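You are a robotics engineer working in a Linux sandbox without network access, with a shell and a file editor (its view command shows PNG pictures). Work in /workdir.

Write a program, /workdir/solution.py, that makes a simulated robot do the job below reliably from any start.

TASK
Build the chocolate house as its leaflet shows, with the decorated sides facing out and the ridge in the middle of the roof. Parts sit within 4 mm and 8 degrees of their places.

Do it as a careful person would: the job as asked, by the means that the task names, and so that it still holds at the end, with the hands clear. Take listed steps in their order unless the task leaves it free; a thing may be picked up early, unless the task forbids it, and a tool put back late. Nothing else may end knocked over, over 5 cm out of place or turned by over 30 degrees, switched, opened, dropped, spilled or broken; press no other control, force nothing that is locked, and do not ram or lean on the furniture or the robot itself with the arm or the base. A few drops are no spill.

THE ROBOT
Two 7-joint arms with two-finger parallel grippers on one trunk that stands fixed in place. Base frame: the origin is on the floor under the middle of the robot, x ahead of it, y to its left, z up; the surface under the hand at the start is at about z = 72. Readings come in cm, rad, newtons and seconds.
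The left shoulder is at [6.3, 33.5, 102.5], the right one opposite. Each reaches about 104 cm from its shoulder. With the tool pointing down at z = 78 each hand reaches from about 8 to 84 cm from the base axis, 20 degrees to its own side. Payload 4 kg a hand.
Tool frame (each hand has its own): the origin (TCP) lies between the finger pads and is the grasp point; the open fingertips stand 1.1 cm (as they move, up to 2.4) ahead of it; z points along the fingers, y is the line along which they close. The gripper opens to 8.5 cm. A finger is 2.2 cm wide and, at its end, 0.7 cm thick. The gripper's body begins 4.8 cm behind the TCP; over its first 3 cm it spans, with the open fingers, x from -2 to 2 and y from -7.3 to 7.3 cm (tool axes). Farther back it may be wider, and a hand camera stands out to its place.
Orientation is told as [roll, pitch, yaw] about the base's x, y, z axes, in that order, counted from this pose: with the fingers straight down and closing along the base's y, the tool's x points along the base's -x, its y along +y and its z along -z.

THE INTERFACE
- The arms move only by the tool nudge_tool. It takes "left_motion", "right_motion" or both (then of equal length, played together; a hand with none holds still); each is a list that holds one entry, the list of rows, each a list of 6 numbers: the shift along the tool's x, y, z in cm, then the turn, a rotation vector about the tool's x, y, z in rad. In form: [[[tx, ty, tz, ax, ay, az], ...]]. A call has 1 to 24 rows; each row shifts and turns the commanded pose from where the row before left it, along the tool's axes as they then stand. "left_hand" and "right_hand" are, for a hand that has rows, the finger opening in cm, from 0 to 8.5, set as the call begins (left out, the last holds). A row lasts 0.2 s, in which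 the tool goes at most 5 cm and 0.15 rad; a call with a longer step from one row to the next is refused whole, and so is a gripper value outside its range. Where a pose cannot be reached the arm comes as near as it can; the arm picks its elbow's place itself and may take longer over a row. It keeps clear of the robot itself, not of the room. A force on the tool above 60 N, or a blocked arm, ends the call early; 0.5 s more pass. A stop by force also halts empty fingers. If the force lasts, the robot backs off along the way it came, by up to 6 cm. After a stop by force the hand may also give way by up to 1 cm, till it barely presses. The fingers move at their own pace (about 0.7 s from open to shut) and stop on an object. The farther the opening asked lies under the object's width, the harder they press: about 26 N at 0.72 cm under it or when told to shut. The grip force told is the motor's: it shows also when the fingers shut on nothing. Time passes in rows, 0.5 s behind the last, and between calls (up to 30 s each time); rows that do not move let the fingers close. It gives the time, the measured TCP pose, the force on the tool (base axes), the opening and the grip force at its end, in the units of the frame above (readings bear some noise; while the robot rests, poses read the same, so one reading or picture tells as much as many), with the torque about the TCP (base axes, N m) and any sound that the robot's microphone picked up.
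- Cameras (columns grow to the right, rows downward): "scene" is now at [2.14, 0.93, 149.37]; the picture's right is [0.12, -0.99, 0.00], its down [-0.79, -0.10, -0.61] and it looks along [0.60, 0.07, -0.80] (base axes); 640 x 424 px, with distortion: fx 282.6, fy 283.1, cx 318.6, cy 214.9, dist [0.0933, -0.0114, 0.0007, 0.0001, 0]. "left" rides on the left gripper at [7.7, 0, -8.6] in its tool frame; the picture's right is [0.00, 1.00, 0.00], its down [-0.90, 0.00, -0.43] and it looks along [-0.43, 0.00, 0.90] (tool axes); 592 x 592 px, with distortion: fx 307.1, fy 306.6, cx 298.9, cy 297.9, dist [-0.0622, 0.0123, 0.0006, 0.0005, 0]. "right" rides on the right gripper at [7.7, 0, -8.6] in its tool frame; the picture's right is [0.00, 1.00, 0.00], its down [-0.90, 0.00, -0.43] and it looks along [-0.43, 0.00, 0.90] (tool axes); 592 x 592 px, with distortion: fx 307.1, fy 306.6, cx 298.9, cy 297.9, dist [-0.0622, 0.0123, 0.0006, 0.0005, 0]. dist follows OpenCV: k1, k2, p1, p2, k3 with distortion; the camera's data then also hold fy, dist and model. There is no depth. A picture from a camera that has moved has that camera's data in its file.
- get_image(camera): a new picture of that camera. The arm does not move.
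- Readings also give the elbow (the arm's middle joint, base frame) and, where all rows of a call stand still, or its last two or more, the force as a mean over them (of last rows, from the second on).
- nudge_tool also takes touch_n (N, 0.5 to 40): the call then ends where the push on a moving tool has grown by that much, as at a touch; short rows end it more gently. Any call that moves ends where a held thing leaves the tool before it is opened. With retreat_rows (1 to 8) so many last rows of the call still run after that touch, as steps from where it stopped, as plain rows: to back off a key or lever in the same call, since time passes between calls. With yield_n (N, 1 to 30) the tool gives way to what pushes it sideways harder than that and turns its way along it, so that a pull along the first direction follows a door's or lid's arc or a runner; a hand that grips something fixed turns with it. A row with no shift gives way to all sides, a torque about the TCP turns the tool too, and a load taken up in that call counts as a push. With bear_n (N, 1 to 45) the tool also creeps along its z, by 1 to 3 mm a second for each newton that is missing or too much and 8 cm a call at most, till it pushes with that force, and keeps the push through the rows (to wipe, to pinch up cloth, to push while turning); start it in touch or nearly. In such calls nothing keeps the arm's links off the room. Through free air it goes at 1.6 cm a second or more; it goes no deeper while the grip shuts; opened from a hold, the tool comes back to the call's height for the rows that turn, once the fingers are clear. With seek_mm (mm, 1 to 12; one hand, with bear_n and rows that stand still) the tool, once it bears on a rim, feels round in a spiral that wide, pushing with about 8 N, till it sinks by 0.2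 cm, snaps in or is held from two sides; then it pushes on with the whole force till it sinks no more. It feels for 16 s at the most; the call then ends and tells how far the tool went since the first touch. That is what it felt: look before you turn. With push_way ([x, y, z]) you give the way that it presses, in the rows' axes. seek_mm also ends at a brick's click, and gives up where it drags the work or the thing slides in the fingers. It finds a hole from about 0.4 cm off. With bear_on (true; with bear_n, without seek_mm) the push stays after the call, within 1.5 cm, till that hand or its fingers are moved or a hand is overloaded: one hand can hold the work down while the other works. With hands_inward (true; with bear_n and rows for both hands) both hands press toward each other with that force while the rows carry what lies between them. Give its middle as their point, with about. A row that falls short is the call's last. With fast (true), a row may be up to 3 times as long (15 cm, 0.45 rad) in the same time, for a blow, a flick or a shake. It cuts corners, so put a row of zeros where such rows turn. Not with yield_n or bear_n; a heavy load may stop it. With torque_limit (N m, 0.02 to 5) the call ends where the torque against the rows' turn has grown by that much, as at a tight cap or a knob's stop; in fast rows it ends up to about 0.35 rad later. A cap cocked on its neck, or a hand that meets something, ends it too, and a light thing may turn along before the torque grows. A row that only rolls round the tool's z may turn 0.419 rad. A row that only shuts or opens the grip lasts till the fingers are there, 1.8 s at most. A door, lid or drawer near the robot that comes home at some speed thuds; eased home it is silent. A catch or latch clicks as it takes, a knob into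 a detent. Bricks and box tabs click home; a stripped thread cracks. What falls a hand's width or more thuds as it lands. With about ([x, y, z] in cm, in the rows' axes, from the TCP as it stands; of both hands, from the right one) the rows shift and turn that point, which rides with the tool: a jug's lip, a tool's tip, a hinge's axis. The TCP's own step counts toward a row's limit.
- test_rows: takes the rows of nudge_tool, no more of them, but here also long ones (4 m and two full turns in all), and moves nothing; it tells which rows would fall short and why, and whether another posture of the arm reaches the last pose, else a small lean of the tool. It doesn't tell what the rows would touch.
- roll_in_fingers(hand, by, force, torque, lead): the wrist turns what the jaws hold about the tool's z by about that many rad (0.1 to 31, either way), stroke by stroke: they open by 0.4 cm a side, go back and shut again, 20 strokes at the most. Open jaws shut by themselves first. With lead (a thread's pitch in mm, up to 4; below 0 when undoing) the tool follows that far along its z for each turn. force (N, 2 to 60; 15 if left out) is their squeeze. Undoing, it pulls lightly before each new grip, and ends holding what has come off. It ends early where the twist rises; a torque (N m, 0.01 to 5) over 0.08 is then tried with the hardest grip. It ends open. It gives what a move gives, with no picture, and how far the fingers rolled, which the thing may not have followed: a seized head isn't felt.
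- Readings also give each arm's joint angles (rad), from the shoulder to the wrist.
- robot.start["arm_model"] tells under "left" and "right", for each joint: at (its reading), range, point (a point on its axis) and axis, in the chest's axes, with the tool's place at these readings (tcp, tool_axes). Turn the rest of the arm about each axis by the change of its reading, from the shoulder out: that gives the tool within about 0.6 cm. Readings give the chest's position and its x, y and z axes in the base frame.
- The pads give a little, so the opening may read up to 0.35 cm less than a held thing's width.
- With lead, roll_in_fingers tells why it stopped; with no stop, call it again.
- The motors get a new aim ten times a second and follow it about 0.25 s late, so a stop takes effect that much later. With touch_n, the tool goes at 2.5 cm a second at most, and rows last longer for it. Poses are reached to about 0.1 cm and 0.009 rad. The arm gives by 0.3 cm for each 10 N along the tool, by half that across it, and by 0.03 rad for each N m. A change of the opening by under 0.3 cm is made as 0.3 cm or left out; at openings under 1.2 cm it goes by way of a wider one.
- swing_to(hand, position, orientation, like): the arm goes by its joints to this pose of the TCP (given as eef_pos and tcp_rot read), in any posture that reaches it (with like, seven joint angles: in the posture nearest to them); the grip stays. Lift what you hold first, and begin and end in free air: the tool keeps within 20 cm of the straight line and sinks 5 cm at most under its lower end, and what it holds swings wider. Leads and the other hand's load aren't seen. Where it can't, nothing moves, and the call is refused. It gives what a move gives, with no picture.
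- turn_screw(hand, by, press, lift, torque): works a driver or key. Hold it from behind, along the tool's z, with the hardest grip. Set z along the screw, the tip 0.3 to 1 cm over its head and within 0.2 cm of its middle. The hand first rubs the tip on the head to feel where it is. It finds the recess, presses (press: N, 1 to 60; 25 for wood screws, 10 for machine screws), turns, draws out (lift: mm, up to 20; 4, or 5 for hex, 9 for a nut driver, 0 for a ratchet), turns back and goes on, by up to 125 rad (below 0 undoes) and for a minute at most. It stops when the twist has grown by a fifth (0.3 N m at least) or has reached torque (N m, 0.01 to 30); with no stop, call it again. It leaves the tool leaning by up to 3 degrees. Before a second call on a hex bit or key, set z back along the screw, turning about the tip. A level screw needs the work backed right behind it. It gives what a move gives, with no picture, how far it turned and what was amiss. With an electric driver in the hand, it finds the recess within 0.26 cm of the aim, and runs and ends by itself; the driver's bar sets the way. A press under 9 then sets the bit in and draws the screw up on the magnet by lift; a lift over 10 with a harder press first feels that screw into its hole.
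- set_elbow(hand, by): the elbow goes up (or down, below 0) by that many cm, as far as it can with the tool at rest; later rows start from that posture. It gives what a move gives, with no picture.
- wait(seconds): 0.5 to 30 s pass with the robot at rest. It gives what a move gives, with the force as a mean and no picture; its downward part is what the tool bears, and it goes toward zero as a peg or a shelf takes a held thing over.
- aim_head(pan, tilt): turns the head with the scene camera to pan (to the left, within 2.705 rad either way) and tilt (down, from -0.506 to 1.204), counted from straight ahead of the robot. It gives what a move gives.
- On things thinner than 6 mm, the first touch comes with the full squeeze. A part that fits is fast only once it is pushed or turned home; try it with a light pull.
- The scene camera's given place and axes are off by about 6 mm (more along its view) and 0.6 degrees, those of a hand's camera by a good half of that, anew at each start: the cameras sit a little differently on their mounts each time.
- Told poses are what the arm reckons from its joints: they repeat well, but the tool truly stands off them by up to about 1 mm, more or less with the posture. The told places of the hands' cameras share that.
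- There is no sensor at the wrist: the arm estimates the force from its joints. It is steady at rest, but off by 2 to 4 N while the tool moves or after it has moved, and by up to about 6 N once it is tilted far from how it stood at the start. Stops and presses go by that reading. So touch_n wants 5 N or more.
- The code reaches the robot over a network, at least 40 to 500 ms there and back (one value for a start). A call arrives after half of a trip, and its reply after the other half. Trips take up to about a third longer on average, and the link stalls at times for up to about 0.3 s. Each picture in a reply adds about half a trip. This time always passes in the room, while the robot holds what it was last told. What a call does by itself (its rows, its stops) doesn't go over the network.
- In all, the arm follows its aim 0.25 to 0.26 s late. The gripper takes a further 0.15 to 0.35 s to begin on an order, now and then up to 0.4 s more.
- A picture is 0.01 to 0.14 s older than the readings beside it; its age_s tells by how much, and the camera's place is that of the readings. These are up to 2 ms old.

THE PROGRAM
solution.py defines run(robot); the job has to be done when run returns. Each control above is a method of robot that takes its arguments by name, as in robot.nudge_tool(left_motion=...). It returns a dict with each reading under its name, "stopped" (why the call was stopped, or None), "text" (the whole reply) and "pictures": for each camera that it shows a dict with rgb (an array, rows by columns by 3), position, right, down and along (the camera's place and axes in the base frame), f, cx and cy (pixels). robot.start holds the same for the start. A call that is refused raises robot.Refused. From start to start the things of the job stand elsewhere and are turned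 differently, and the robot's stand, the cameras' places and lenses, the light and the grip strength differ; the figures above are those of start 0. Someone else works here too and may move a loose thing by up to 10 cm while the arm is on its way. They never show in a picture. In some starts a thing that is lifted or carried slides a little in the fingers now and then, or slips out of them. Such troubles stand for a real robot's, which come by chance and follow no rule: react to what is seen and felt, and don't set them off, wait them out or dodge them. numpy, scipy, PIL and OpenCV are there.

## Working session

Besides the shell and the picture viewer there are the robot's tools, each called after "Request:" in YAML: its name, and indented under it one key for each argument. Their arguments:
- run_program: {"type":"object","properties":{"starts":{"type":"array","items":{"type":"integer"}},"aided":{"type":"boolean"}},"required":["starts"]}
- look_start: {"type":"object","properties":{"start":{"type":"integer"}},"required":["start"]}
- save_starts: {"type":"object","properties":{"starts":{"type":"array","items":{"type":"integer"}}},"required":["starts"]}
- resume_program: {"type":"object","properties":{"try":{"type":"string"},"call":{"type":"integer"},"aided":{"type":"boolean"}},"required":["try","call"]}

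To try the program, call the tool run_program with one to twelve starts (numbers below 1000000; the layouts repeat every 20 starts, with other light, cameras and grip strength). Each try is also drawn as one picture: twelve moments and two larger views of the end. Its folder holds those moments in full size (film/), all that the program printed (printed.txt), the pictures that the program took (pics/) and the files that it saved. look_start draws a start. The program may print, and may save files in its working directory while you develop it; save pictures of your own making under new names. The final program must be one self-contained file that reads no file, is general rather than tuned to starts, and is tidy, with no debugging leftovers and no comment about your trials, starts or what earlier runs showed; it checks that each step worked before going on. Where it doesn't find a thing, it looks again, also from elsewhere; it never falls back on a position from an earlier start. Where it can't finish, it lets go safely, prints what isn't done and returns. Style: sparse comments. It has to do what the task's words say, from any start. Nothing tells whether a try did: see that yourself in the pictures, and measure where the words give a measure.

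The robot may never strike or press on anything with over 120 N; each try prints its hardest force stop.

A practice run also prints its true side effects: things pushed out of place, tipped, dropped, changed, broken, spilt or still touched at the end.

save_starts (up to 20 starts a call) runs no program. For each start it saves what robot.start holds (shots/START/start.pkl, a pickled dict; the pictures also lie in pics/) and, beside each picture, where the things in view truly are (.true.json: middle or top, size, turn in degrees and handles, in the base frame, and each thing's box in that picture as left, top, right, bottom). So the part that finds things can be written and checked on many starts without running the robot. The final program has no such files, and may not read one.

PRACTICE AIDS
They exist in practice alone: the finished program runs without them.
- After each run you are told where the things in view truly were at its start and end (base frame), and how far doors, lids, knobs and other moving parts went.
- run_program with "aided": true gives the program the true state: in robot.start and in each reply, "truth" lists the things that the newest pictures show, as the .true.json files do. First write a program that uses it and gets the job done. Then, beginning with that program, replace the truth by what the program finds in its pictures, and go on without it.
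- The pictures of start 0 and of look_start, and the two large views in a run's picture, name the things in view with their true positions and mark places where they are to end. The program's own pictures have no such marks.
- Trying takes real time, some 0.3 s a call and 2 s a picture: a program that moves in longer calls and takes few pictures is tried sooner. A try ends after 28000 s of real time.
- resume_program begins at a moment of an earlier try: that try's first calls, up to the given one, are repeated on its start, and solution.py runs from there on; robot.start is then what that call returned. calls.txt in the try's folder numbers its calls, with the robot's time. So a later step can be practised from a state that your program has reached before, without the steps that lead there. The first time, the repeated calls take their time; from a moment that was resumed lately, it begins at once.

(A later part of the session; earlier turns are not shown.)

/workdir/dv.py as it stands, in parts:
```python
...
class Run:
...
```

```bash
cd /workdir && cat rp.py; cat g42.py; cat ed.py; cat m2.py; cat sl.sh; cat g26.py; ls runs | tail -15
```

```text
# rebuild a Builder from the pictures of a clean run
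from dv import *
class Replay:
    def __init__(s,name):
        d='runs/'+name;s.lay=int(name.split('start')[1])%20
        fs=[f for f in sorted(glob.glob(d+'/pics/*.png'),key=lambda p:int(os.path.basename(p).split('_')[0])) if not os.path.basename(f).startswith('000')]
        s.F=dict(zip([int(l.split()[0]) for l in open(d+'/calls.txt') if 'get_image' in l],fs))
        s.start=pickle.load(open(f'shots/{s.lay}/start.pkl','rb'));s.b=b=Builder(s);s.queue=list(s.F)
        b.clear_view=lambda:0;b.travel=b.park=lambda *a:0
        for t in b.things:
            if t.lost:b.find(t)
        for a in b.arms:b.calibrate(a)
        for a in b.arms:s.put_arm(a,a.parked)
        b.calibrate_head()
    def put_arm(s,a,T):
        a.hand.local=T;a.joints=a.solve(T)[0][0]
        for link,M in zip(a.links,a.forward(a.joints[None])[1][0,[2,4]]): link.local=M
    def aim_head(s,**k):
        for a in s.b.arms:s.put_arm(a,a.parked)
    def get_image(s,camera):
        f=s.F[s.queue.pop(0)];assert camera in f,(camera,f)
        j=json.load(open(f[:-4]+'.json'));j['rgb']=cv2.imread(f)[:,:,::-1]
        for a in s.b.arms:
            if a.side==camera:s.put_arm(a,Picture(j).told@inv(a.camera))
        return dict(pictures={camera:j})
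    def pics(s,*cs):
        out=[]
        for _ in (0,1):
            s.queue=list(cs);out=[s.b.overview() if 'scene' in s.F[c] else s.b.arms['right' in s.F[c]].picture() for c in cs]
        return out
    def built(s,n,order=None):
        b=s.b
        for k in range(len(b.built),n):
            c=[t for t in b.things if t.name==PLACES[k][0] and t not in b.built.values()];t=c[(order or {}).get(k,0)]
            t.parent,t.local,b.built[k]=b.base,PLACES[k][1],t
from dv import *
import sys
def ridge(Lo,Li,Lm=None):
    prof=lambda k:[(0,1.55,Li),(0,2.02,Lo),(k*1.94,.08,Lo),(k*1.9,0,Lo+.05),(k*1.55,0,Li)]+([(0,1.81,Lm),(k*1.81,0,Lm)] if Lm else [])
    return Shape([(CREAM,[(x,s*L,z) for x,z,L in prof(k) for s in(-1,1)]) for k in(-1,1)]
      +[sheet(DARK,[(0,1.9),(k,1.0),(k,4.1),(0,4.1)],(-1,1)) for k in(-1,1)]+[box(CREAM,(-1.12,1.12),(-1.12,1.12),(4.1,4.4))])
V=[(6,6),(5.85,6,6),(5.85,5.85,6),(5.8,6),(5.7,6),(5.8,5.8),(5.7,5.7)]
if __name__=='__main__':
  S=[ridge(*v) for v in V];R=[]
  for d in sorted(glob.glob('runs/01[5-9]*')+glob.glob('runs/030*'))[int(sys.argv[1])::2]:
    if not os.path.exists(d+'/snaps.pkl'):continue
    r=Run(d[5:]);H=[n for n,(tag,x) in r.snaps.items() if tag=='hold' and dict(x['@dict'])['arm']['held']['name']=='ridge']
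    if len(H)<2:continue
    row=[]
    for s in S:
        k=r.get(H[1]);b,arm,P=k['b'],k['arm'],k['pictures'];t=arm.held;t.shape=s
        f=fit(P,[t],b.room(),{t.parent:spread((.15,.1,.15),(.05,1,.05)),P[1].slack:spread(.07,0)})
        row.append(share(f))
    R.append(row);print(d[5:],'along' if abs(arm.grip.pose[1,1])>.9 else 'across','%.2f'%arm.mount.local[2,3],np.array(row),flush=True)
  print(np.mean(R,0).round(3).tolist())
def sub(p,a,b):
    s=open(p).read();assert s.count(a)==1,(p,a[:50],s.count(a));open(p,'w').write(s.replace(a,b))
def between_(p,a,b,new):
    s=open(p).read();i=s.index(a);j=s.index(b,i);open(p,'w').write(s[:i]+new+s[j:])
g='src/a_geom.py';v='src/b_vision.py';c='src/c_arm.py';d='src/d_plan.py';e='src/e_build.py';z='src/z_dev.py'
from dv import *
import sys
N=dict(g='gable',w='wall',d='door',t='tree',f='fence',s='roof slab',r='ridge');ZZ=dict(g=78,w=75.6,d=75.3,t=76.4,f=74.7,s=80.7,r=84.8)
for line in sys.stdin:
    s,t=line.split(':')
    L=[(x.split()[0],np.array(x.split()[1:],float)) for x in t.split(';')]
    B=spot(*L[0][1][:2],L[0][1][2],73.6);out=[]
    for k,v in L[1:]:
        n=N[k];P=(*v[:2],v[3] if len(v)>3 else ZZ[k]);dist,T=min(((norm(apply(B@T,SHAPES[n].centre)-P),B@T) for m,T in PLACES if m==n),key=first)
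        per={'tree':90,'fence':180,'ridge':180}.get(n,360)
        a=(np.degrees(np.arctan2(T[1,0],T[0,0]))-v[2]+per/2)%per-per/2;out.append((dist,abs(a),n))
    print(s,len(out),'parts; worst %.2f cm (%s), %.0f deg'%(max(out)[0],max(out)[2],max(o[1] for o in out)))
for d in runs/$1*; do echo "$(basename $d) slips: $(awk '$4=="wait"{w=$1} $4=="aim_head"&&w&&$1-w<9{printf "%s ",w; w=0}' $d/calls.txt) heads: $(awk '$4=="aim_head"{printf "%s ",$1}' $d/calls.txt) $(cat $d/printed.txt)"; done
# last two hand pictures of each run, cropped round the base
import sys,glob,os,json,cv2,numpy as np
ims=[]
for d in sorted(glob.glob('runs/'+sys.argv[1]+'*'))[int(sys.argv[2]):int(sys.argv[3])]:
    fs=sorted(glob.glob(d+'/pics/*.png'),key=lambda p:int(os.path.basename(p).split('_')[0]))
    for f in fs[-2:]:
        im=cv2.imread(f);h,w=im.shape[:2]
        c=im[60:400,126:466] if h==w else im[:340,150:490]
        c=((c/255.)**.6*255).astype(np.uint8).copy();cv2.putText(c,d[-3:]+' '+os.path.basename(f),(3,14),0,.45,(255,0,0),1);ims.append(c)
ims+=[ims[0]*0]*(-len(ims)%4)
cv2.imwrite('v/a.png',np.vstack([np.hstack(ims[i:i+4]) for i in range(0,len(ims),4)]))
030_start71
030_start72
030_start73
031_start71
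032_start71
033_start800
033_start821
033_start842
033_start863
033_start884
033_start905
033_start926
033_start947
033_start968
033_start989
```

```bash
cd /workdir && cat src/c_arm.py; cat src/d_plan.py | head -230
```

```text
# ---------------------------------------------------------------- arms

def limb(a, b, radius):
    ball = unit(np.array([v for v in product((-1, 0, 1), repeat=3) if np.abs(v).sum() in (1, 3)], float)) * radius
    return Shape([(ROBOT, np.vstack([a + ball, b + ball]))], 2.0)


class Arm:
    EASY = np.array([0, 0.5, 0, 1.5, 0, 1.0, 0])
    PARKED = np.array([-0.45, 0.1, 0, 1.75, 0, 1.29, 0])

    def __init__(self, robot, side):
        self.robot, self.side, self.other = robot, side, None
        start, model = robot.start, robot.start["arm_model"][side]
        chest = frame(np.array(start["chest axes"]).T, start["chest position"])
        self.zero, self.limits = np.array(model["at"]), np.array(model["range"])
        self.points, self.axes = apply(chest, model["point"]), unit(np.array(model["axis"]) @ chest[:3, :3].T)
        self.screws = np.zeros((7, 4, 4))
        self.screws[:, :3, :3] = np.cross(np.eye(3), self.axes[:, None])
        self.screws[:, :3, 3] = np.cross(self.points, self.axes)
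        self.tool = chest @ frame(Rot.from_matrix(np.array(model["tool_axes"]).T).as_matrix(), model["tcp"])
        self.links = [Thing("limb", np.eye(4), shape=limb(self.points[k], self.points[k + 2], 6.8), berth=1.0)
                      for k in (1, 3)]
        self.outward, self.parked = np.sign(self.points[1, 1]), self.forward(self.PARKED[None])[0][0]
        self.hand = Thing("hand", np.eye(4), berth=2.0)
        self.mount = Thing("mount", np.eye(4))
        self.held = self.grip = None
        self.calibrated = False
        self.read(start)
        self.lens = Picture(start["pictures"][side])
        self.camera = inv(self.pose) @ self.lens.told

    @property
    def pose(self):
        return self.hand.local

    def read(self, reply):
        turned, position, self.width, joints = (reply[f"{self.side}_{key}"] for key in (
            "tcp_rot", "eef_pos", "width", "joint angles"))
        self.hand.local = frame(Rot.from_euler("xyz", turned).as_matrix() @ DOWN, position)
        self.hand.shape = gripper(round(float(np.clip(self.width, 0, 8.5)), 1))
        self.joints = np.array(joints)
        for link, M in zip(self.links, self.forward(self.joints[None])[1][0, [2, 4]]):
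            link.local = M

    def forward(self, q):
        """The tool's pose at each set of joint angles, and how the links have moved."""
        angle = (q - self.zero)[..., None, None]
        M = np.eye(4) + np.sin(angle) * self.screws + (1 - np.cos(angle)) * (self.screws @ self.screws)
        for j in range(1, 7):
            M[:, j] = M[:, j - 1] @ M[:, j]
        return M[:, 6] @ self.tool, M

    def solve(self, poses, like=None):
        """Joint angles for each pose, and how far they are from their limits (below 0: out of reach)."""
        poses = np.reshape(poses, (-1, 4, 4))
        q = np.zeros((len(poses), 7)) + (self.EASY if like is None else like)
        low, high = self.limits.T
        free = np.array([0] * 6 + [10.0 if like is None else 0])
        for k in range(40 if like is None else 20):
            T, M = self.forward(q)
            error = np.c_[(poses - T)[:, :3, 3] / 30,
                          Rot.from_matrix(poses[:, :3, :3] @ T[:, :3, :3].transpose(0, 2, 1)).as_rotvec()]
            moving = M @ self.screws @ undone(M)
            Jt = np.concatenate([(moving @ T[:, None, :, 3:])[..., :3, 0] / 30, moving[..., [2, 0, 1], [1, 2, 0]]], 2)
            J = Jt.transpose(0, 2, 1)
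            ease = (np.array([0.1, 0.05, 0.5, 0.05, 0.1, 0.1, 0.02]) * (self.EASY - q)
                    + np.maximum(0, low + 0.5 - q) - np.maximum(0, q - high + 0.5)) * (like is None and 3 < k < 32)
            step = ease + (Jt @ np.linalg.solve(J @ Jt + 2e-3 * np.eye(6), error[..., None] - J @ ease[..., None]))[..., 0]
            if like is not None and abs(error).max() < 1e-4:
                break
            q = np.clip(q + step * np.minimum(1, 0.5 / (abs(step).max(1, keepdims=True) + 1e-9)), low - free, high + free)
            q[:, 6] = (q[:, 6] + np.pi) % (2 * np.pi) - np.pi
        margin = np.minimum(q - low - (0, 0, 0, 0.2, 0, 0, 0), high - q)
        return q, np.where(norm(error, axis=1) < 0.004, margin.min(1), -1.0)

    def bodies(self, poses, q, opening=None, load=None):
        """The arm's shapes with their poses; load is a carried shape with its pose in the tool's frame."""
        poses, M = np.reshape(poses, (-1, 4, 4)), self.forward(np.reshape(q, (-1, 7)))[1]
        bodies = [(self.hand.shape if opening is None else gripper(opening), poses)]
        if load:
            bodies.append((load[0], poses @ load[1]))
        return bodies + [(self.links[0].shape, M[:, 2]), (self.links[1].shape, M[:, 4])]

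    @property
    def load(self):
        return self.held and (self.held.shape, inv(self.pose) @ self.held.pose)

    def call(self, control, **arguments):
        """Returns whether the motion ran to its end. Fingers that begin to close on a held part may come to rest first."""
        reply = getattr(self.robot, control)(**arguments)
        stopped = reply["stopped"]
        if self.held and reply[f"{self.side}_width"] < self.width - 0.2:
            reply = self.robot.wait(seconds=1)
        for arm in (self, self.other):
            arm.read(reply)
        for arm in (self, self.other):
            if arm.held and arm.width < 0.25:
                part = arm.let_go()
                part.lost = True
                raise Trouble(f"the {part.name} slipped out of the fingers")
        return not stopped

    def move(self, poses, step=4.0, opening=None, **options):
        """Leads the tool through the poses in rows of at most step cm; returns whether it got there."""
        rows, at = [], self.pose
        for T in np.reshape(poses, (-1, 4, 4)):
            v = untwist(inv(at) @ T)
            count = int(max(norm(v[:3]) / step, norm(v[3:]) / min(0.14, 0.06 * step))) + 1
            rows += [np.r_[Rot.from_rotvec(-v[3:] * k / count).apply(v[:3]), v[3:]] / count for k in range(count)]
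            at = T
        if opening is not None:
            options[f"{self.side}_hand"] = opening
        return all(self.call("nudge_tool", **{f"{self.side}_motion": [np.array(rows[k:k + 24]).tolist()]}, **options)
                   for k in range(0, len(rows), 24))

    def swing(self, T, q):
        try:
            return self.call("swing_to", hand=self.side, position=T[:3, 3].tolist(), like=q.tolist(),
                             orientation=Rot.from_matrix(T[:3, :3] @ DOWN).as_euler("xyz").tolist())
        except self.robot.Refused:
            return False

    def set_fingers(self, opening):
        self.call("nudge_tool", **{f"{self.side}_motion": [[[0.0] * 6] * 4], f"{self.side}_hand": opening})

    def let_go(self):
        part, self.held = self.held, None
        part.set_down(part.pose)
        return part

    def both(self):
        return [(t.shape, t.pose) for arm in (self, self.other) for t in (arm.hand, *arm.links)]

    def picture(self):
        return Picture(self.robot.get_image(camera=self.side)["pictures"][self.side], self.mount, self.both())

# ---------------------------------------------------------------- planning

class Grip:
    """The tool's pose on a part, the width it closes to, and the shift that frees the fingers."""

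    def __init__(self, tip, ahead, closing, width, away, play=1.4, cost=0.0, pinch=0):
        self.pose = frame(np.array([np.cross(closing, ahead), closing, ahead]).T, tip - fingertip(width) * ahead)
        self.width, self.opening = width, round(min(8.5, width + play), 1)
        self.away, self.cost = shift(*(away @ self.pose[:3, :3])), cost
        self.direction, self.pinch = tuple(self.pose[:3, 1:3].round(3).ravel() + 0.0), pinch


# For each part: the axis along which the fingers close, the width there, the middle of what they press on, and a cost.
# A tree's rim has twenty sides; it spins in the fingers unless they lie on its flats.
PINCHES = {
    "wall": [(Y, 0.6, (0, 0, 2.0), 0)],
    "gable": [(Y, 0.6, (0, 0, 4.0), 0)],
    "door": [(X, 2.8, (0, 0, 2.1), 0), (Y, 0.6, (0, 0, 2.0), 1.5)],
    "roof slab": [(Y, 0.6, (0, 0, 2.0), 0)],
    "ridge": [(X, 2.2, (0, 0, 4.0), 0), (Y, 2.2, (0, 0, 4.0), 0)],
    "tree": [(turn("z", yaw)[:3, 0], 3.55, (0, 0, 1.2), 0) for yaw in (9, 99)],
    "fence": [(X, 6.2, (0, 0, 1.3), 0), (Y, 0.6, (0, 0, 1.0), 1.5)],
}
# More of them for parts that have fallen.
SPARE_PINCHES = {
    "wall": [(Z, 5.7, (0, 0, 2.05), 0), (X, 5.4, (0, 0, -0.3), 2)]
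    + [p for k in (-1, 1) for p in ((Z, 5.7, (k * 1.8, 0, 2.05), 0.5), (Z, 4.77, (k * 4.0, 0, 2.52), 1.5),
                                    (Y, 0.6, (k * 2.5, 0, 2.0), 1))],
    "gable": [(X, 6.0, (0, 0, -0.4), 0)]
    + [p for k in (-1, 1) for p in ((unit(k * X - Z), 0.6, (k * 5.4, 0, 4.7), 3), (Y, 0.6, (k * 2.8, 0, 3.0), 1))],
    "door": [(X, 2.8, (0, 0, 1.0), 0.3), (Z, 5.07, (0, 0, 1.73), 1), (X, 2.0, (0, 0, -0.3), 2)],
    "roof slab": [(Z, 6.9, (x, 0, 2.65), abs(x) / 4) for x in (0, -2.5, 2.5, -5, 5)]
    + [(Y, 0.6, (x, 0, z), 1) for x, z in ((-2.5, 2.65), (2.5, 2.65), (0, 5.2), (0, -0.2))],
    "ridge": [(X, 3.85, (0, y, 0.1), 2) for y in (0, -4, 4)],
    "tree": [(turn("z", yaw)[:3, 0], 3.55, (0, 0, 1.2), 0) for yaw in range(27, 180, 18) if yaw != 99],
    "fence": [(Z, 3.7, (x, 0, 1.05), 1.5) for x in (-0.65, 0.65)] + [(X, 4.0, (0, 0, -0.3), 2)],
}


def pad_contact(shape, grip):
    """The area with which the weaker pad lies on the part."""
    tip = fingertip(grip.width)
    pad = np.array(list(product(np.arange(-1, 1.05, 0.1), [0], tip - np.arange(0.05, 3.3, 0.1))))
    areas = []
    for side in (-1, 1):
        P = apply(grip.pose, pad + side * (grip.width / 2 - 0.15) * Y)
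        inside = np.maximum.reduceat(P @ shape.planes[:, :3].T + shape.planes[:, 3], shape.starts, axis=1).min(1) < 0
        areas.append(0.01 * inside.sum() * (inside[pad[:, 2] > tip - 1.6].any()))
    return min(areas)


def tips(name, closing, middle, ahead, cost, fallen):
    """Places for the fingertips when they come to the pinch along ahead, and the way on which they leave."""
    across = np.cross(closing, ahead)
    if closing is Y and name in TAB_LENGTH:
        outline = middle - ahead * (20 - SHAPES[name].cast(middle - 20 * ahead, ahead[None])[0][0])
        depths = (3.0, 2.0, 1.2) if fallen else [1.4 if cost else 3.0] * int(ahead[2] < 0.3)
        return [outline + depth * ahead for depth in depths], (4 + abs(ahead[0])) * Z if ahead[2] < -0.7 else -4.5 * ahead
    places = [middle + a * ahead + b * across for a in (1.3, 0.9, 0.5, 0.2) for b in (0, -0.7, 0.7)]
    if fallen and name in TAB_LENGTH and abs(ahead[1]) > 0.4:
        # For a plate that lies flat, the fingertips' leading corner stops short of its far face.
        places += [middle + np.sign(ahead[1]) * (depth * Y - 1.1 * np.sign(across[1]) * across) + b * np.cross(closing, Y)
                   for depth in (0.22, 0.1, -0.04) for b in (0, -0.45, 0.45, -0.9, 0.9)]
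    return places, 3.5 * Z if ahead[2] < -0.95 else -3.5 * ahead


@lru_cache(maxsize=None)
def grips(name, fallen=False):
    shape, found = SHAPES[name], []
    for k, (closing, width, middle, cost) in enumerate(PINCHES[name] + SPARE_PINCHES[name] * fallen):
        for degrees in (*range(-180, 180, 15), -8, 8):
            ahead = Rot.from_rotvec(np.radians(degrees) * closing).apply(Y if closing[2] else -Z).round(9)
            places, away = tips(name, closing, np.array(middle), ahead, cost, fallen)
            for tip in places:
                grip = Grip(tip, ahead, closing, width, away)
                area = pad_contact(shape, grip)
                if area > 0.17 and gap(gripper(round(width + 0.3, 1)), grip.pose, shape, np.eye(4), 0.2) > 0.1:
                    total = cost + 0.8 / area + 0.3 * abs((tip - middle) @ np.cross(closing, ahead))
                    found += [Grip(tip, ahead, side * closing, width, away, play, total + 2 * (1.4 - play), k)
                              for side in (-1, 1) for play in (1.4, 0.7)[:1 + fallen]]
    return sorted(found, key=lambda grip: grip.cost)


def best_few(name, count, usable):
    """Of all the grips on a part, the best few usable ones for each pinch and direction."""
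    found, counts = [], Counter()
    for grip in grips(name, True):
        if counts[grip.direction, grip.pinch] < count and usable(grip):
            counts[grip.direction, grip.pinch] += 1
            found.append(grip)
    return found


def free_grips(part, obstacles):
    """The grips on a loose part for which there is room."""
    def usable(grip):
        T = part.pose @ grip.pose
        return T[2, 2] < -0.1 and all(clearance([(gripper(w), T)], obstacles, 0.1) > 0.05 for w in (grip.opening, grip.width))

    return best_few(part.name, 3, usable)


@lru_cache(maxsize=None)
def top_grips(name):
    """The grips that leave the part's foot free."""
    return best_few(name, 3, lambda grip: grip.pose[2, 2] < -0.6 and grip.opening > grip.width + 1
                    and apply(grip.pose, gripper(grip.width).corners)[:, 2].min() > 0.1)


def takeovers(name, hold, width):
    """The grips with which a part can be taken from a hand that stands at hold in the part's frame."""
    return (g for g in top_grips(name) if gap(gripper(g.opening), [g.pose, g.pose @ g.away], gripper(width), hold, 0.6) >= 0.5)


class Seat:
    """A pose on a board in which a part is to be let go, and the pose it then comes to rest in.
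    Place is the place in the house that it fills, if any."""

    def __init__(self, board, local, rest, place=None, slotted=True, lead=(0, 0, 0), cost=0.0):
        self.board, self.local, self.rest, self.place = board, local, rest, place
        self.slotted, self.lead, self.cost = slotted, np.array(lead), cost

    @property
    def pose(self):
        return self.board.pose @ self.local

    @property
    def hover(self):
        return raised(self.pose, 1.25 if self.slotted else 0.9)

    @property
    def entry(self):
        return shift(*(self.board.pose[:3, :3] @ self.lead)) @ raised(self.hover, 0.3)


def seats(base, place, leans=(0,)):
    name, T = PLACES[place]
    if name == "roof slab":
        return [Seat(base, T @ propped(a) @ F, T @ F, place, False, cost=a / 40 + cost)
                for a in (0, 10, 21, 27, 33) for F, cost in ((np.eye(4), 0), (flipped(name, "y"), 3))]
    lead = 0.6 * unit((T[:3, 3] - HOUSE_Y * Y) * (1, 1, 0))
    return [Seat(base, S @ turn("x", lean), S, place, name != "ridge", lead, abs(lean) / 2)
            for S in (T @ turn("z", a) for a in SYMMETRY.get(name, [0])) for lean in (leans if name in TAB_LENGTH else [0])]


def spare_seats(part, things):
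    """The free slots of the holders that take the part, to grip it anew there."""
    found = []
    for holder in things:
        for name, x, y in STOCK.get(holder.name, []):
            fits = name == part.name or TAB_LENGTH.get(part.name, 99) < TAB_LENGTH.get(name, 0)
            if fits and not any(t.parent is holder and near(t.local, spot(x, y), 2, 360) for t in things):
                found += [Seat(holder, spot(x, y, a), spot(x, y, a), cost=4.0) for a in SYMMETRY.get(part.name, (0, 180))]
    return found


def niches(part, base, things):
    """The poses in which the part would rest in the house or in a holder, where no other is."""
    found = [seat for place, (name, _) in enumerate(PLACES) if name == part.name for seat in seats(base, place) if not seat.cost]
    poses = [seat.board.pose @ seat.rest for seat in found + spare_seats(part, things)]
    return [T for T in poses if all(norm(apply(T, part.shape.centre) - t.middle) > 2 for t in things)]


def effort(arm, poses):
    """Joint angles for the tool's poses, and how awkward each is."""
    lean = np.degrees(np.arccos(np.clip(-poses[:, 2, 2], -1, 1)))
    q, margin = np.zeros((len(poses), 7)), np.zeros(len(poses))
    if (lean < 100).any():
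        q[lean < 100], margin[lean < 100] = arm.solve(poses[lean < 100])
    cost = (lean / 50) ** 2 + 12 * np.maximum(0, 0.45 - margin) ** 2 + 3 * np.maximum(0, q[:, 0] - 0.6) ** 2
    return q, np.where(margin > 0.05, cost, np.inf)


def squeeze_cost(arm, T, beyond, grip, q, obstacles):
    """What it costs to work at T: the open fingers come or go there, and the tool also passes the poses beyond."""
    way = np.array([T, *between(T, T @ grip.away, 3), *beyond])
    room = clearance([(gripper(grip.width), T), (gripper(grip.opening), way)], obstacles, 0.7)
    if room < 0.05:
        return np.inf
    joints, margin = arm.solve(way[[0, 3, -1]], q)
    if margin.min() < 0.03 or clearance(arm.bodies(T, joints[0])[-2:], obstacles, 0.7) < 0.5:
        return np.inf
    return 4 * (0.7 - room) ** 2


def cheapest(bounds, extra):
    """The index and total of the least bounds[index] + extra(index), asking for as few extras as it can."""
    best, least = None, np.inf
    for flat in np.argsort(bounds, axis=None):
        index = np.unravel_index(flat, bounds.shape)
        if bounds[index] >= least - 0.1:
            break
        total = bounds[index] + extra(*index)
        if total < least:
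            best, least = index, total
    return best, least


def meetings(arm, obstacles):
    """Poses in free air, with joint angles and cost, in which the arm can hold its part out to the other hand."""
    shape, in_hand = arm.load
    turns = Rot.random(500, random_state=0).as_matrix()
    starts = np.array([frame(R, (x, 0, TABLE_Z + 19)) @ shift(*-shape.centre) for R in turns for x in (40, 48)])
    tools = starts @ inv(in_hand)
    inward = -tools[:, 1, 2] * arm.outward
    starts, tools = starts[inward > 0.3], tools[inward > 0.3]
    q, cost = effort(arm, tools)
    good = (k for k in np.argsort(cost)
            if cost[k] < 4 and clearance(arm.bodies(tools[k], q[k], load=arm.load), obstacles, 3) >= 3)
    return [(starts[k], q[k], cost[k]) for k in islice(good, 60)]


def beside(part, thing):
    """Whether the thing is near enough to be in the way of a hand at the part."""
    return gap(part.shape, part.pose, thing.shape, thing.pose, 8) < 8


def runs_into(part, poses, thing):
    resting = min(0, gap(part.shape, part.pose, thing.shape, thing.pose, 0.1))
    return gap(part.shape, poses, thing.shape, thing.pose, 0.1) < resting - 0.15


def covered(part, things):
    """Whether something rests on the part."""
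    return any(runs_into(part, [raised(part.pose, height) for height in (0.4, 0.8, 1.2)], t) for t in things if t.name in PINCHES)


class Plan:
    """A grip with which the arm gets a part from where it is, even the other hand, to one of the seats.
```

```bash
cd /workdir && sed -n 231,413p src/d_plan.py; cat dv.py; cat g41.py; cat g40.py
```

```text
    Without seats, it is a grip to pick the part up and hand it over."""

    def __init__(self, arm, part, choices, obstacles):
        self.arm, self.part, self.cost, self.watched = arm, part, np.inf, False
        held, giver = arm.held is part, arm.other if arm.other.held is part else None
        others = [t for t in obstacles if t is not part]
        options = [arm.grip] if held else free_grips(part, others) if part.loose else grips(part.name)
        if giver:
            hold = inv(part.pose) @ giver.pose
            options = list(takeovers(part.name, hold, giver.grip.width))
            starts = meetings(giver, others)
        elif not held and covered(part, others):
            return
        else:
            # A plate has play in its slot: leaning it there gives the arm some more reach.
            leans = (0, -4, 4, -7, 7) if part.name in ("gable", "roof slab") and part.root.name in STOCK else (0,)
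            starts = [(part.pose @ turn("x", lean), lean, abs(lean) / 4) for lean in leans]
        if not options or not starts:
            return
        G = np.array([inv(part.pose) @ arm.pose] if held else [g.pose for g in options])
        _, kinds, alike = np.unique([g.direction for g in options], True, True, axis=0)

        def efforts(poses):
            q, cost = effort(arm, (np.array(poses)[:, None] @ G[kinds]).reshape(-1, 4, 4))
            return q.reshape(len(poses), -1, 7)[:, alike.ravel()], cost.reshape(len(poses), -1)[:, alike.ravel()]

        @lru_cache(maxsize=None)
        def picking(k, g):
            T, q = starts[k][0] @ G[g], pick_q[k, g]
            if giver:
                arms = ghosts(giver.bodies(starts[k][0] @ hold, starts[k][1]))
                return squeeze_cost(arm, T, [T @ shift(z=-8)], options[g], q, others + arms)
            return 0.0 if held else squeeze_cost(arm, T, [raised(T, 1.5)], options[g], q, others)

        @lru_cache(maxsize=None)
        def putting(s, g):
            if not choices:
                return 0.0 if any(takeovers(part.name, G[g], options[g].width)) else np.inf
            seat = choices[s]
            eye = apply(seat.hover @ G[g], arm.camera[:3, 3])
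            sight = apply(seat.hover, part.shape.centre) - eye
            blind = trace([(t.shape, t.pose) for t in others], eye, unit(sight)[None])[1][0] < norm(sight)
            return 1.5 * blind + squeeze_cost(arm, seat.pose @ G[g], [seat.entry @ G[g]], options[g], put_q[s, g], others)

        pick_q, pick = (arm.joints[None, None], np.zeros((1, 1))) if held else efforts([start[0] for start in starts])
        put_q, put = efforts([seat.pose for seat in choices]) if choices else (pick_q[:1], np.zeros((1, len(G))))
        pick = pick + [g.cost for g in options] + [[start[2]] for start in starts]
        for ahead in part.tried:
            pick += 2 * ((part.pose @ G)[:, :3, 2] @ ahead > 0.9)
        put = put + ([[seat.cost] for seat in choices] or 0) + abs(part.pose[1, 3] - arm.points[1, 1]) / 40

        def extra(k, s, g):
            return picking(k, g) + putting(s, g) if picking(k, g) < np.inf else np.inf

        best, self.cost = cheapest(pick[:, None] + put, extra)
        if best:
            k, s, g = best
            self.grip, self.seat = options[g], choices[s] if choices else None
            self.pick_q, self.put_q = pick_q[k, g], put_q[s, g]
            self.lean, self.meeting = (0, (starts[k][0] @ hold, starts[k][1])) if giver else (starts[k][1], None)


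class Push:
    """Shut fingers push a thing by a level step, at a point of it; the boards go along. The tool's path is given
    in the thing's frame. Arm is None if neither can do it."""

    def __init__(self, arms, thing, point, step, boards, obstacles):
        self.arm, self.thing, self.step, self.boards = None, thing, step, boards
        self.result = shift(*step) @ thing.pose
        way, others = unit(step), [t for t in obstacles if t is not thing]
        heading = frame(np.array([way, np.cross(Z, way), Z]).T)
        turns = [heading @ turn("x", sideways) @ turn("y", ahead) @ turn("z", yaw) @ frame(DOWN)
                 for sideways, ahead, yaw in product((0, -20, 20, -40, 40), (0, -15, 15, -30, 30), range(0, 360, 90))]
        corners = [apply(T, list(product((-1.1, 1.1), (-0.8, 0.8), [fingertip(0)]))) for T in turns]
        for depth, back in product((1.0, 0.6, 0.35, 0.15), (0.3, 0.7)):
            poses = np.array([shift(*point - way * (back + (P @ way).max()) - Z * (depth + P[:, 2].min())) @ T
                              for T, P in zip(turns, corners)])
            options = [(cost, arm, T, q) for arm in arms for T, q, cost in zip(poses, *effort(arm, poses)) if cost < np.inf]
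            for _, arm, T, q in sorted(options, key=first):
                end = shift(*step + back * way) @ T
                path = [T @ shift(z=-3), T, *between(T, end, 8), end @ shift(z=-3)]
                if (gap(gripper(0), path[:2], thing.shape, thing.pose, 0.2) > 0.1
                        and clearance(arm.bodies(path, q, 0), others, 0.2) > 0.1 and arm.solve(end, q)[1][0] > 0):
                    self.arm, self.q, self.path = arm, q, inv(thing.pose) @ path
                    return


def best_push(arms, part, things, view):
    """The push that is likeliest to make room for gripping a fallen part; None if there is none.
    The part stays where the view shows the table."""
    others = [t for t in things if t is not part]

    def helps(push):
        moved = copy(push.thing)
        moved.set_down(push.result)
        scene = [moved if t is push.thing else t for t in things]
        return any(Plan(arm, scene[things.index(part)], [], scene).cost < np.inf for arm in arms)

    def gain(push):
        before, after = (sum(gap(push.thing.shape, T, t.shape, t.pose, 5) for t in (others if push.thing is part else [part]))
                         for T in (push.thing.pose, push.result))
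        return after - before - 0.2 * norm(push.step)

    found = [Push(arms, t, apply(t.pose, (0, -6.5, 5.5)), 3 * t.pose[:3, 1], [t], things)
             for t in others if t.name == "leaflet" and t.leeway > 3 and beside(part, t)]
    points = apply(part.pose, part.shape.points)
    ways = [k * unit(axis * (1, 1, 0)) for axis in part.pose[:3, :3].T if abs(axis[2]) < 0.75 for k in (-1, 1)]
    for way in (way for way in ways if way @ part.pushed > -0.7):
        line = points[abs((points - part.middle) @ np.cross(way, Z)) < 0.7]
        for length in (2, 3, 5, 8, 11, 14):
            path = between(part.pose, shift(*way * length) @ part.pose, 2 * length)
            met = [t for t in others if runs_into(part, path, t)]
            if any(t.name not in ("base", *STOCK) or length > t.leeway for t in met) or view.strange(points + way * length):
                break
            found.append(Push(arms, part, line[(line @ way).argmin()], way * length, met, things))
            if not found[-1].arm:
                break
    found = sorted((push for push in found if push.arm), key=lambda push: norm(push.step) * (push.thing is part))
    return next(filter(helps, found), None) or max(found, key=gain, default=None)


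def ghosts(bodies):
    return [Thing("ghost", poses[0], shape=shape) for shape, poses in bodies]


def exits(arm, T, q, obstacles, berth, opening=None, height=0.0):
    """Poses in free air that the tool gets to in a straight line from T, those nearest to the height first."""
    ahead = np.arctan2(*(arm.points[1] - T[:3, 3])[1::-1])
    sideways = [(0, 0)] + [(r * np.cos(ahead + a), r * np.sin(ahead + a))
                           for r, angles in ((3.5, (0, 1, -1, 2, -2, 3)), (8, (0, 1, -1)), (14, (0,))) for a in angles]
    steps = sorted(((*side, up) for side in sideways for up in (0, 2.5, 5, 8, 11, 15, 20)),
                   key=lambda s: 1.5 * norm(s[:2]) + abs(s[2] - height) + 9 * (s[2] < height))
    ends = np.array([shift(*step) @ T for step in steps])
    needed = min(0.4, clearance(arm.bodies(T, q, opening, arm.load), obstacles, 0.5) - 0.05)
    for end, joints, margin in zip(ends, *arm.solve(ends, q)):
        if margin > 0 and clearance(arm.bodies(end, joints, opening, arm.load), obstacles, berth) >= berth:
            way = between(T, end, int(apart(T, end)[0]) + 1)
            if clearance(arm.bodies(way, [q, joints], opening, arm.load), obstacles, 0.5) >= needed:
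                yield end, joints


def sweep(arm, start, q0, end, q1):
    """The tool's poses, and the joint angles, on the way by the joints from one posture to another."""
    count = int(max(apart(start, end)[0] / 1.9, apart(start, end)[1] / 3.8, abs(q1 - q0).max() / 0.065)) + 1
    share = np.arange(count + 1)[:, None] / count
    q = q0 + share * (q1 - q0)
    T = arm.forward(q)[0]
    a, b = untwist(inv(T[0]) @ start), untwist(inv(T[-1]) @ end)
    return np.array([t @ twist(a + s * (b - a)) for t, s in zip(T, share)]), q


def route(arm, goal, q, obstacles, opening=None):
    """A clear way through free air from near the tool to near the goal, and the posture at its end."""
    berth = 1.5 if arm.held else 2.5
    if clearance(arm.bodies(goal, q, opening, arm.load), obstacles, 0.5) < 0.5:
        return None
    outs = list(islice(exits(arm, arm.pose, arm.joints, obstacles, berth), 0, 24, 3))
    ins = list(islice(exits(arm, goal, q, obstacles, berth, opening), 0, 24, 3))

    def length(A, B):
        """With a part in the hand, a step toward the table's front edge counts more."""
        return apart(A, B)[0] + 2 * max(0, (A - B)[0, 3]) * bool(arm.held)

    pairs = sorted(product(outs, ins), key=lambda p: length(arm.pose, p[0][0]) + length(goal, p[1][0]))
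    stops = np.array([shift(x, y * arm.outward, z) @ arm.pose for y in (15, 30, 0) for z in (0, 12) for x in (0, -12, 12)])
    detours = [[(T, joints)] for T, joints, margin in zip(stops, *arm.solve(stops, arm.joints)) if margin > 0.05]
    for via, count in [([], 64), ([(arm.parked, arm.PARKED)], 24)] + [(via, 3) for via in detours]:
        for out, into in pairs[:count]:
            stops = [out, *via, into]
            poses, joints = (np.concatenate(a) for a in zip(*[sweep(arm, *a, *b) for a, b in zip(stops, stops[1:])]))
            if clearance(arm.bodies(poses, joints, opening, arm.load), obstacles, berth) >= berth - 0.3:
                return np.array([*poses[:-1:2], poses[-1]]), into[1]
    return None


def viewpoints(arm, target, distances, elevations):
    """Poses of the tool from which its camera sees the target beside the fingers, the easiest first."""
    poses = np.array([shift(*target) @ turn("z", azimuth) @ turn("y", -90 - elevation) @ turn("z", roll)
                      @ shift(z=-distance) @ turn("x", -12) @ inv(arm.camera)
                      for azimuth, elevation, distance, roll in product(
                          range(0, 360, 20), elevations, distances, range(0, 360, 90))])
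    q, cost = effort(arm, poses)
    return [(poses[k], q[k], cost[k]) for k in np.argsort(cost) if cost[k] < np.inf]
import pickle, json, time, os
for f in sorted(os.listdir('/workdir/src')):
    if f[0] in 'abcdefg' and f.endswith('.py'): exec(compile(open('/workdir/src/'+f).read(),f,'exec'))
Robot.scene=lambda s:s.room()
np.set_printoptions(precision=2,suppress=True,linewidth=180)
def loadp(p,mount=None):
    o=pickle.load(open(p,'rb')); pic=Picture(list(o['pictures'].values())[0],mount); pic.o=o; pic.cam=list(o['pictures'])[0]; return pic
def save(n,im): cv2.imwrite(n,np.ascontiguousarray(np.clip(im,0,255).astype(np.uint8)[:,:,::-1]))
def tile(ims,n):
    h=max(i.shape[0] for i in ims);w=max(i.shape[1] for i in ims)
    ims=[np.pad(i,((0,h-i.shape[0]),(0,w-i.shape[1]),(0,0))) for i in ims];ims+=[ims[0]*0]*(-len(ims)%n)
    return np.vstack([np.hstack(ims[i:i+n]) for i in range(0,len(ims),n)])
def overlay(pic,scene,z=2,crop=None,g=.6,dots=None):
    H,W=pic.rgb.shape[:2];x0,y0,x1,y1=crop or (0,0,W,H)
    U,V=np.meshgrid(x0+(np.arange(int((x1-x0)*z))+.5)/z-.5,y0+(np.arange(int((y1-y0)*z))+.5)/z-.5);px=np.stack([U,V],-1)
    im=(np.clip(pic.sample(px),0,255)/255)**g*255
    if scene:
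        idx,d,m,up=trace([(t.shape,t.pose) for t in scene],pic.pose[:3,3],pic.rays(px))
        L=(idx*100+m).reshape(U.shape);e=np.zeros(U.shape,bool);e[:-1]|=L[1:]!=L[:-1];e[:,:-1]|=L[:,1:]!=L[:,:-1]
        im[e]=im[e]*.3+np.array([0,255,255])*.7
    im=np.ascontiguousarray(im)
    if dots is not None:
        off,st=dots.measure(2)
        for p,o,s in zip(dots.pixels,off,st):
            cv2.circle(im,(int((p[0]-x0+.5)*z),int((p[1]-y0+.5)*z)),1,(0,255,0) if abs(o)<1 and s>3 else (255,0,0),-1)
    return im
def around(pic,P,r):
    c=pic.project(np.array(P,float));return (int(c[0]-r),int(c[1]-r),int(c[0]+r),int(c[1]+r))
def world(truth):
    S=[]
    for t in truth:
        n=t['name'].replace('chocolate ','').replace('house ','')
        if n in('base','wall holder','roof holder','ridge','leaflet'):
            h=Thing(n,spot(*t['centre'][:2],t['yaw'],72-SHAPES[n].low[2]));S.append(h)
            S+=[Thing(k,spot(x,y),h) for k,x,y in STOCK.get(n,[])]
    return S
def alltruth(i):
    th={}
    for c in ['scene','left','right']:
        for t in json.load(open(f'/workdir/shots/{i}/pics/000_{c}.true.json'))['things']: th[(t['name'],tuple(t['centre']))]=t
    return list(th.values())
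def handthing(st,h,w=None):
    g=Thing('hand',frame(Rot.from_euler('xyz',st[h+'_tcp_rot']).as_matrix()@DOWN,st[h+'_eef_pos']));g.shape=gripper(round(min(8.5,st[h+'_width']),1));return g

import glob,ast
class Run:
    def __init__(s,name):
        s.dir=name if name[0]=='/' else sorted(glob.glob(f'/workdir/runs/{name}*'))[0];s.snaps={};s.truth={}
        f=open(s.dir+'/snaps.pkl','rb')
        while True:
            try:n,tag,d=pickle.load(f)
            except Exception:break
            s.snaps[n]=(tag,d)
            if tag=='truth':
                d=dict(d['@dict']);s.truth[d['idx']]=ast.literal_eval(d['truth'])
        s.files=[p for p in sorted(glob.glob(s.dir+'/pics/*.png'),key=lambda p:int(os.path.basename(p).split('_')[0])) if not os.path.basename(p).startswith('000')]
    def rgb(s,i): return cv2.imread(s.files[i-1])[:,:,::-1].astype(np.float32)
    def pic(s,i):
        d=json.load(open(s.files[i-1][:-4]+'.json'));d['rgb']=s.rgb(i);p=Picture(d);p.idx=i;return p
    def get(s,n):
        memo={}
        def un(o):
            if isinstance(o,tuple) and o and isinstance(o[0],str) and o[0][0]=='@':
                return SHAPES[o[1]] if o[0]=='@shape' else gripper(o[1]) if o[0]=='@gripper' else (s.rgb(o[1]) if o[1] else np.zeros((592,592,3),np.float32))
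            if isinstance(o,dict):
                if id(o) in memo:return memo[id(o)]
                if '@set' in o:return {un(v) for v in o['@set']}
                if '@dict' in o:return {un(k):un(v) for k,v in o['@dict']}
                r=memo[id(o)]=object.__new__(globals()[o['@']])
                for k,v in o.items():
                    if k!='@':r.__dict__[k]=un(v)
                return r
            if isinstance(o,list):return [un(v) for v in o]
            return o
        k=un(s.snaps[n][1])
        for p in k.get('pictures',[]):
            if not hasattr(p,'bodies'): p.bodies=k['b'].arms[0].both() if 'b' in k else ()
        for t in k['b'].things if 'b' in k else []: t.__dict__.setdefault('tried',[])
        return k
def vv(T):
    v=untwist(T);return "%s %s"%(v[:3],np.degrees(v[3:]).round(1))
def showfit(run,n,z=3,r=110,refit=True,full=False,g=.6):
    k=run.get(n);k.pop('call',0);st={x:x.local for x in k['free']}
    if refit:
        f=fit(**k);print(n,[(t.name,int(a),int(b)) for t,(a,b) in f.items() if b],[(x.name,vv(inv(st[x])@x.local)) for x in st])
    t=k['things'][0];ims=[]
    for p in k['pictures']:
        crop=None if full else around(p,apply(t.pose,t.shape.centre),r)
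        ims.append(overlay(p,k['scene'],z,crop,g,Edges(p,k['things'],k['scene'])))
    return ims

def true_leaflet(b,name):
    L=next(t for t in b.things if t.name=='leaflet');T=[x for x in alltruth(int(name.split('start')[1])%20) if 'leaflet' in x['name']]
    L.berth=1.0
    if T: L.local=spot(*T[0]['centre'][:2],T[0]['yaw'],72)
    else: L.local=shift(-1)@L.local@turn('z',180*(L.local[0,1]<0))
from dv import *
S={}
for i in range(20):
    for t in alltruth(i):
        n=t['name'].replace('chocolate ','').replace('house ','')
        if n in SHAPES: S.setdefault(n,set()).add(str({k:v for k,v in t.items() if 'size' in k}))
for n in S: print(n,len(S[n]),list(S[n])[:2],SHAPES[n].high-SHAPES[n].low)
from rp import *
r=Replay('033_start842');b=r.b;r.built(7);ridge=b.things[-1];arm=b.arms[1];ims=[]
arm.hand.shape=gripper(3.6)
r.built(8)
for c in (255,256,275,279,378):
    P=r.pics(c);b.measure(P,b.base,.25);ridge.local=PLACES[7][1]@shift(y=.3)
    E=[apply(ridge.pose,(0,k*6,1)) for k in (-1,1)]
    ims+=[overlay(P[0],b.room(),5,around(P[0],e,42)) for e in E if P[0].shows(P[0].project(e))]
save('v/a.png',tile(ims[:8],4))
```

```bash
cd /workdir && cat > g43.py <<'E'
from dv import *
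S={}
for d in sorted(glob.glob('runs/01[5-9]*')+glob.glob('runs/02*')+glob.glob('runs/030*')):
    if not os.path.exists(d+'/snaps.pkl'):continue
    r=Run(d[5:])
    for n,(tag,x) in r.snaps.items():
        if tag=='hold':
            h=dict(x['@dict'])['arm']['held']
            S.setdefault(h['name'],[]).append(h['parent']['local'][1,3])
for n,v in S.items():
    v=np.abs(v);print(n,len(v),np.percentile(v,[50,80,90,95,99,100]))
E
OMP_NUM_THREADS=1 timeout 500 python3 g43.py; cat g39.py g38.py
```

```text
wall 245 [0.02 0.06 0.08 0.11 0.16 0.21]
gable 243 [0.02 0.06 0.08 0.09 0.13 0.16]
door 144 [0.01 0.04 0.05 0.06 0.09 0.1 ]
roof slab 214 [0.01 0.04 0.05 0.06 0.08 0.1 ]
ridge 107 [0.01 0.05 0.05 0.07 0.1  0.11]
tree 439 [0.03 0.07 0.1  0.13 0.18 0.24]
fence 231 [0.01 0.04 0.05 0.06 0.08 0.1 ]
exec(open('dv.py').read())
r=Run('032_start71');ims=[]
for n in (541,577,590,600):
    k=r.get(n);b,t=k['b'],k['thing'];P=k['pictures'];scene=[x for x in b.room() if x is not t]
    N=niches(t,b.base,scene);print(n,[T[:3,3] for T in N],[(x.name,x.middle) for x in scene if x.name in('roof slab','ridge')])
    views=[Colours(p,scene) for p in P];t.set_down(N[0]);free={t:spread(.4,5)}
    e=share(fit(P,[t],scene+[t],free,[t]));print('  edges %.2f'%e,t.middle,[rating([v],[(t.shape,np.eye(4))],t.pose).round(1) for v in views],clearance([(t.shape,raised(t.pose,1.3))],[b.base],.1))
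    if n in(541,577): ims+=[overlay(p,scene+[t],2,around(p,t.middle,100)) for p in P]
save('v/a.png',tile(ims,4))
import pickle,numpy as np,sys
np.set_printoptions(precision=2,suppress=True)
f=open('runs/031_start71/snaps.pkl','rb')
def un(o):
    if isinstance(o,dict) and '@dict' in o: return {k:un(v) for k,v in o['@dict']}
    return o
last=None
while 1:
    try: n,tag,d=pickle.load(f)
    except EOFError: break
    if tag!='truth': continue
    d=un(d)
    if not (360<=d['call']<=460 or 770<d['call']<790): continue
    t=eval(d['truth'])
    b=[x for x in t if 'base' in x['name']]
    if not b: continue
    b=b[0]; a=np.radians(b['yaw']); R=np.array([[np.cos(a),-np.sin(a),0],[np.sin(a),np.cos(a),0],[0,0,1]])
    s=' '.join('%s y%s t%s'%((np.array(x['centre'])-b['centre'])@R,x['yaw'],x['tilt'])+str(x['centre']) for x in t if x['name'].endswith('tree') and x['centre'][1]<5)
    if s!=last: print(d['call'],b['centre'],b['yaw'],s)
    last=s
```

```bash
cd /workdir && sed -n 236,284p runs/033_start842/calls.txt | cut -c1-150; cat g37.py | head -30
```

```text
236 548.6 s nudge_tool
237 549.1 s get_image
238 551.8 s nudge_tool
239 553.9 s nudge_tool
240 555.4 s nudge_tool
241 555.8 s get_image
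242 559.1 s nudge_tool
243 562.0 s nudge_tool
244 562.4 s get_image
245 563.0 s get_image
246 568.9 s nudge_tool
247 569.3 s get_image
248 569.9 s get_image
249 573.6 s nudge_tool
250 575.2 s nudge_tool
251 575.6 s get_image
252 576.2 s get_image
253 580.8 s nudge_tool
254 582.9 s nudge_tool
255 583.3 s get_image
256 583.9 s get_image
257 590.2 s nudge_tool
258 595.8 s nudge_tool
259 600.7 s nudge_tool
260 603.8 s nudge_tool
261 607.7 s nudge_tool
262 608.1 s get_image
263 610.3 s nudge_tool
264 614.5 s nudge_tool
265 614.9 s get_image
266 617.8 s nudge_tool
267 619.3 s nudge_tool
268 619.7 s get_image
269 623.0 s nudge_tool
270 627.0 s nudge_tool
271 630.5 s nudge_tool
272 630.9 s get_image
273 631.5 s get_image
274 636.8 s nudge_tool
275 637.3 s get_image
276 638.0 s get_image
277 641.9 s nudge_tool
278 644.2 s nudge_tool
279 644.6 s get_image
280 645.2 s get_image
281 650.2 s nudge_tool
282 652.3 s nudge_tool
283 652.7 s get_image
284 653.3 s get_image
from rp import *
r=Replay('024_start667');b=r.b;r.built(3);arm=b.arms[1];g=[t for t in b.things if t.name=='gable'][1]
arm.hand.shape=gripper(.6);ims=[]
pads=Thing('pads',shift(z=fingertip(.6)-1.2),arm.hand);p0=pads.local
arm.grip=Grip(np.array([-.5,0,6.8]),unit(np.array([-.1,0,-1])),Y,.6,Z)
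g.parent=pads;g.local=inv(pads.local)@inv(arm.grip.pose);arm.held=g
for c in (129,132,152,188,191,235,245,248,251,255):
    P=r.pics(c,c+1);b.measure(P,b.base,.6);s=b.check_hold(arm,P)
    print(c,s,'%.2f'%agreement(P,g,b.room(),0),vv(inv(p0)@pads.local),'| vs seat',vv(inv(b.base.pose@PLACES[3][1])@g.pose))
```

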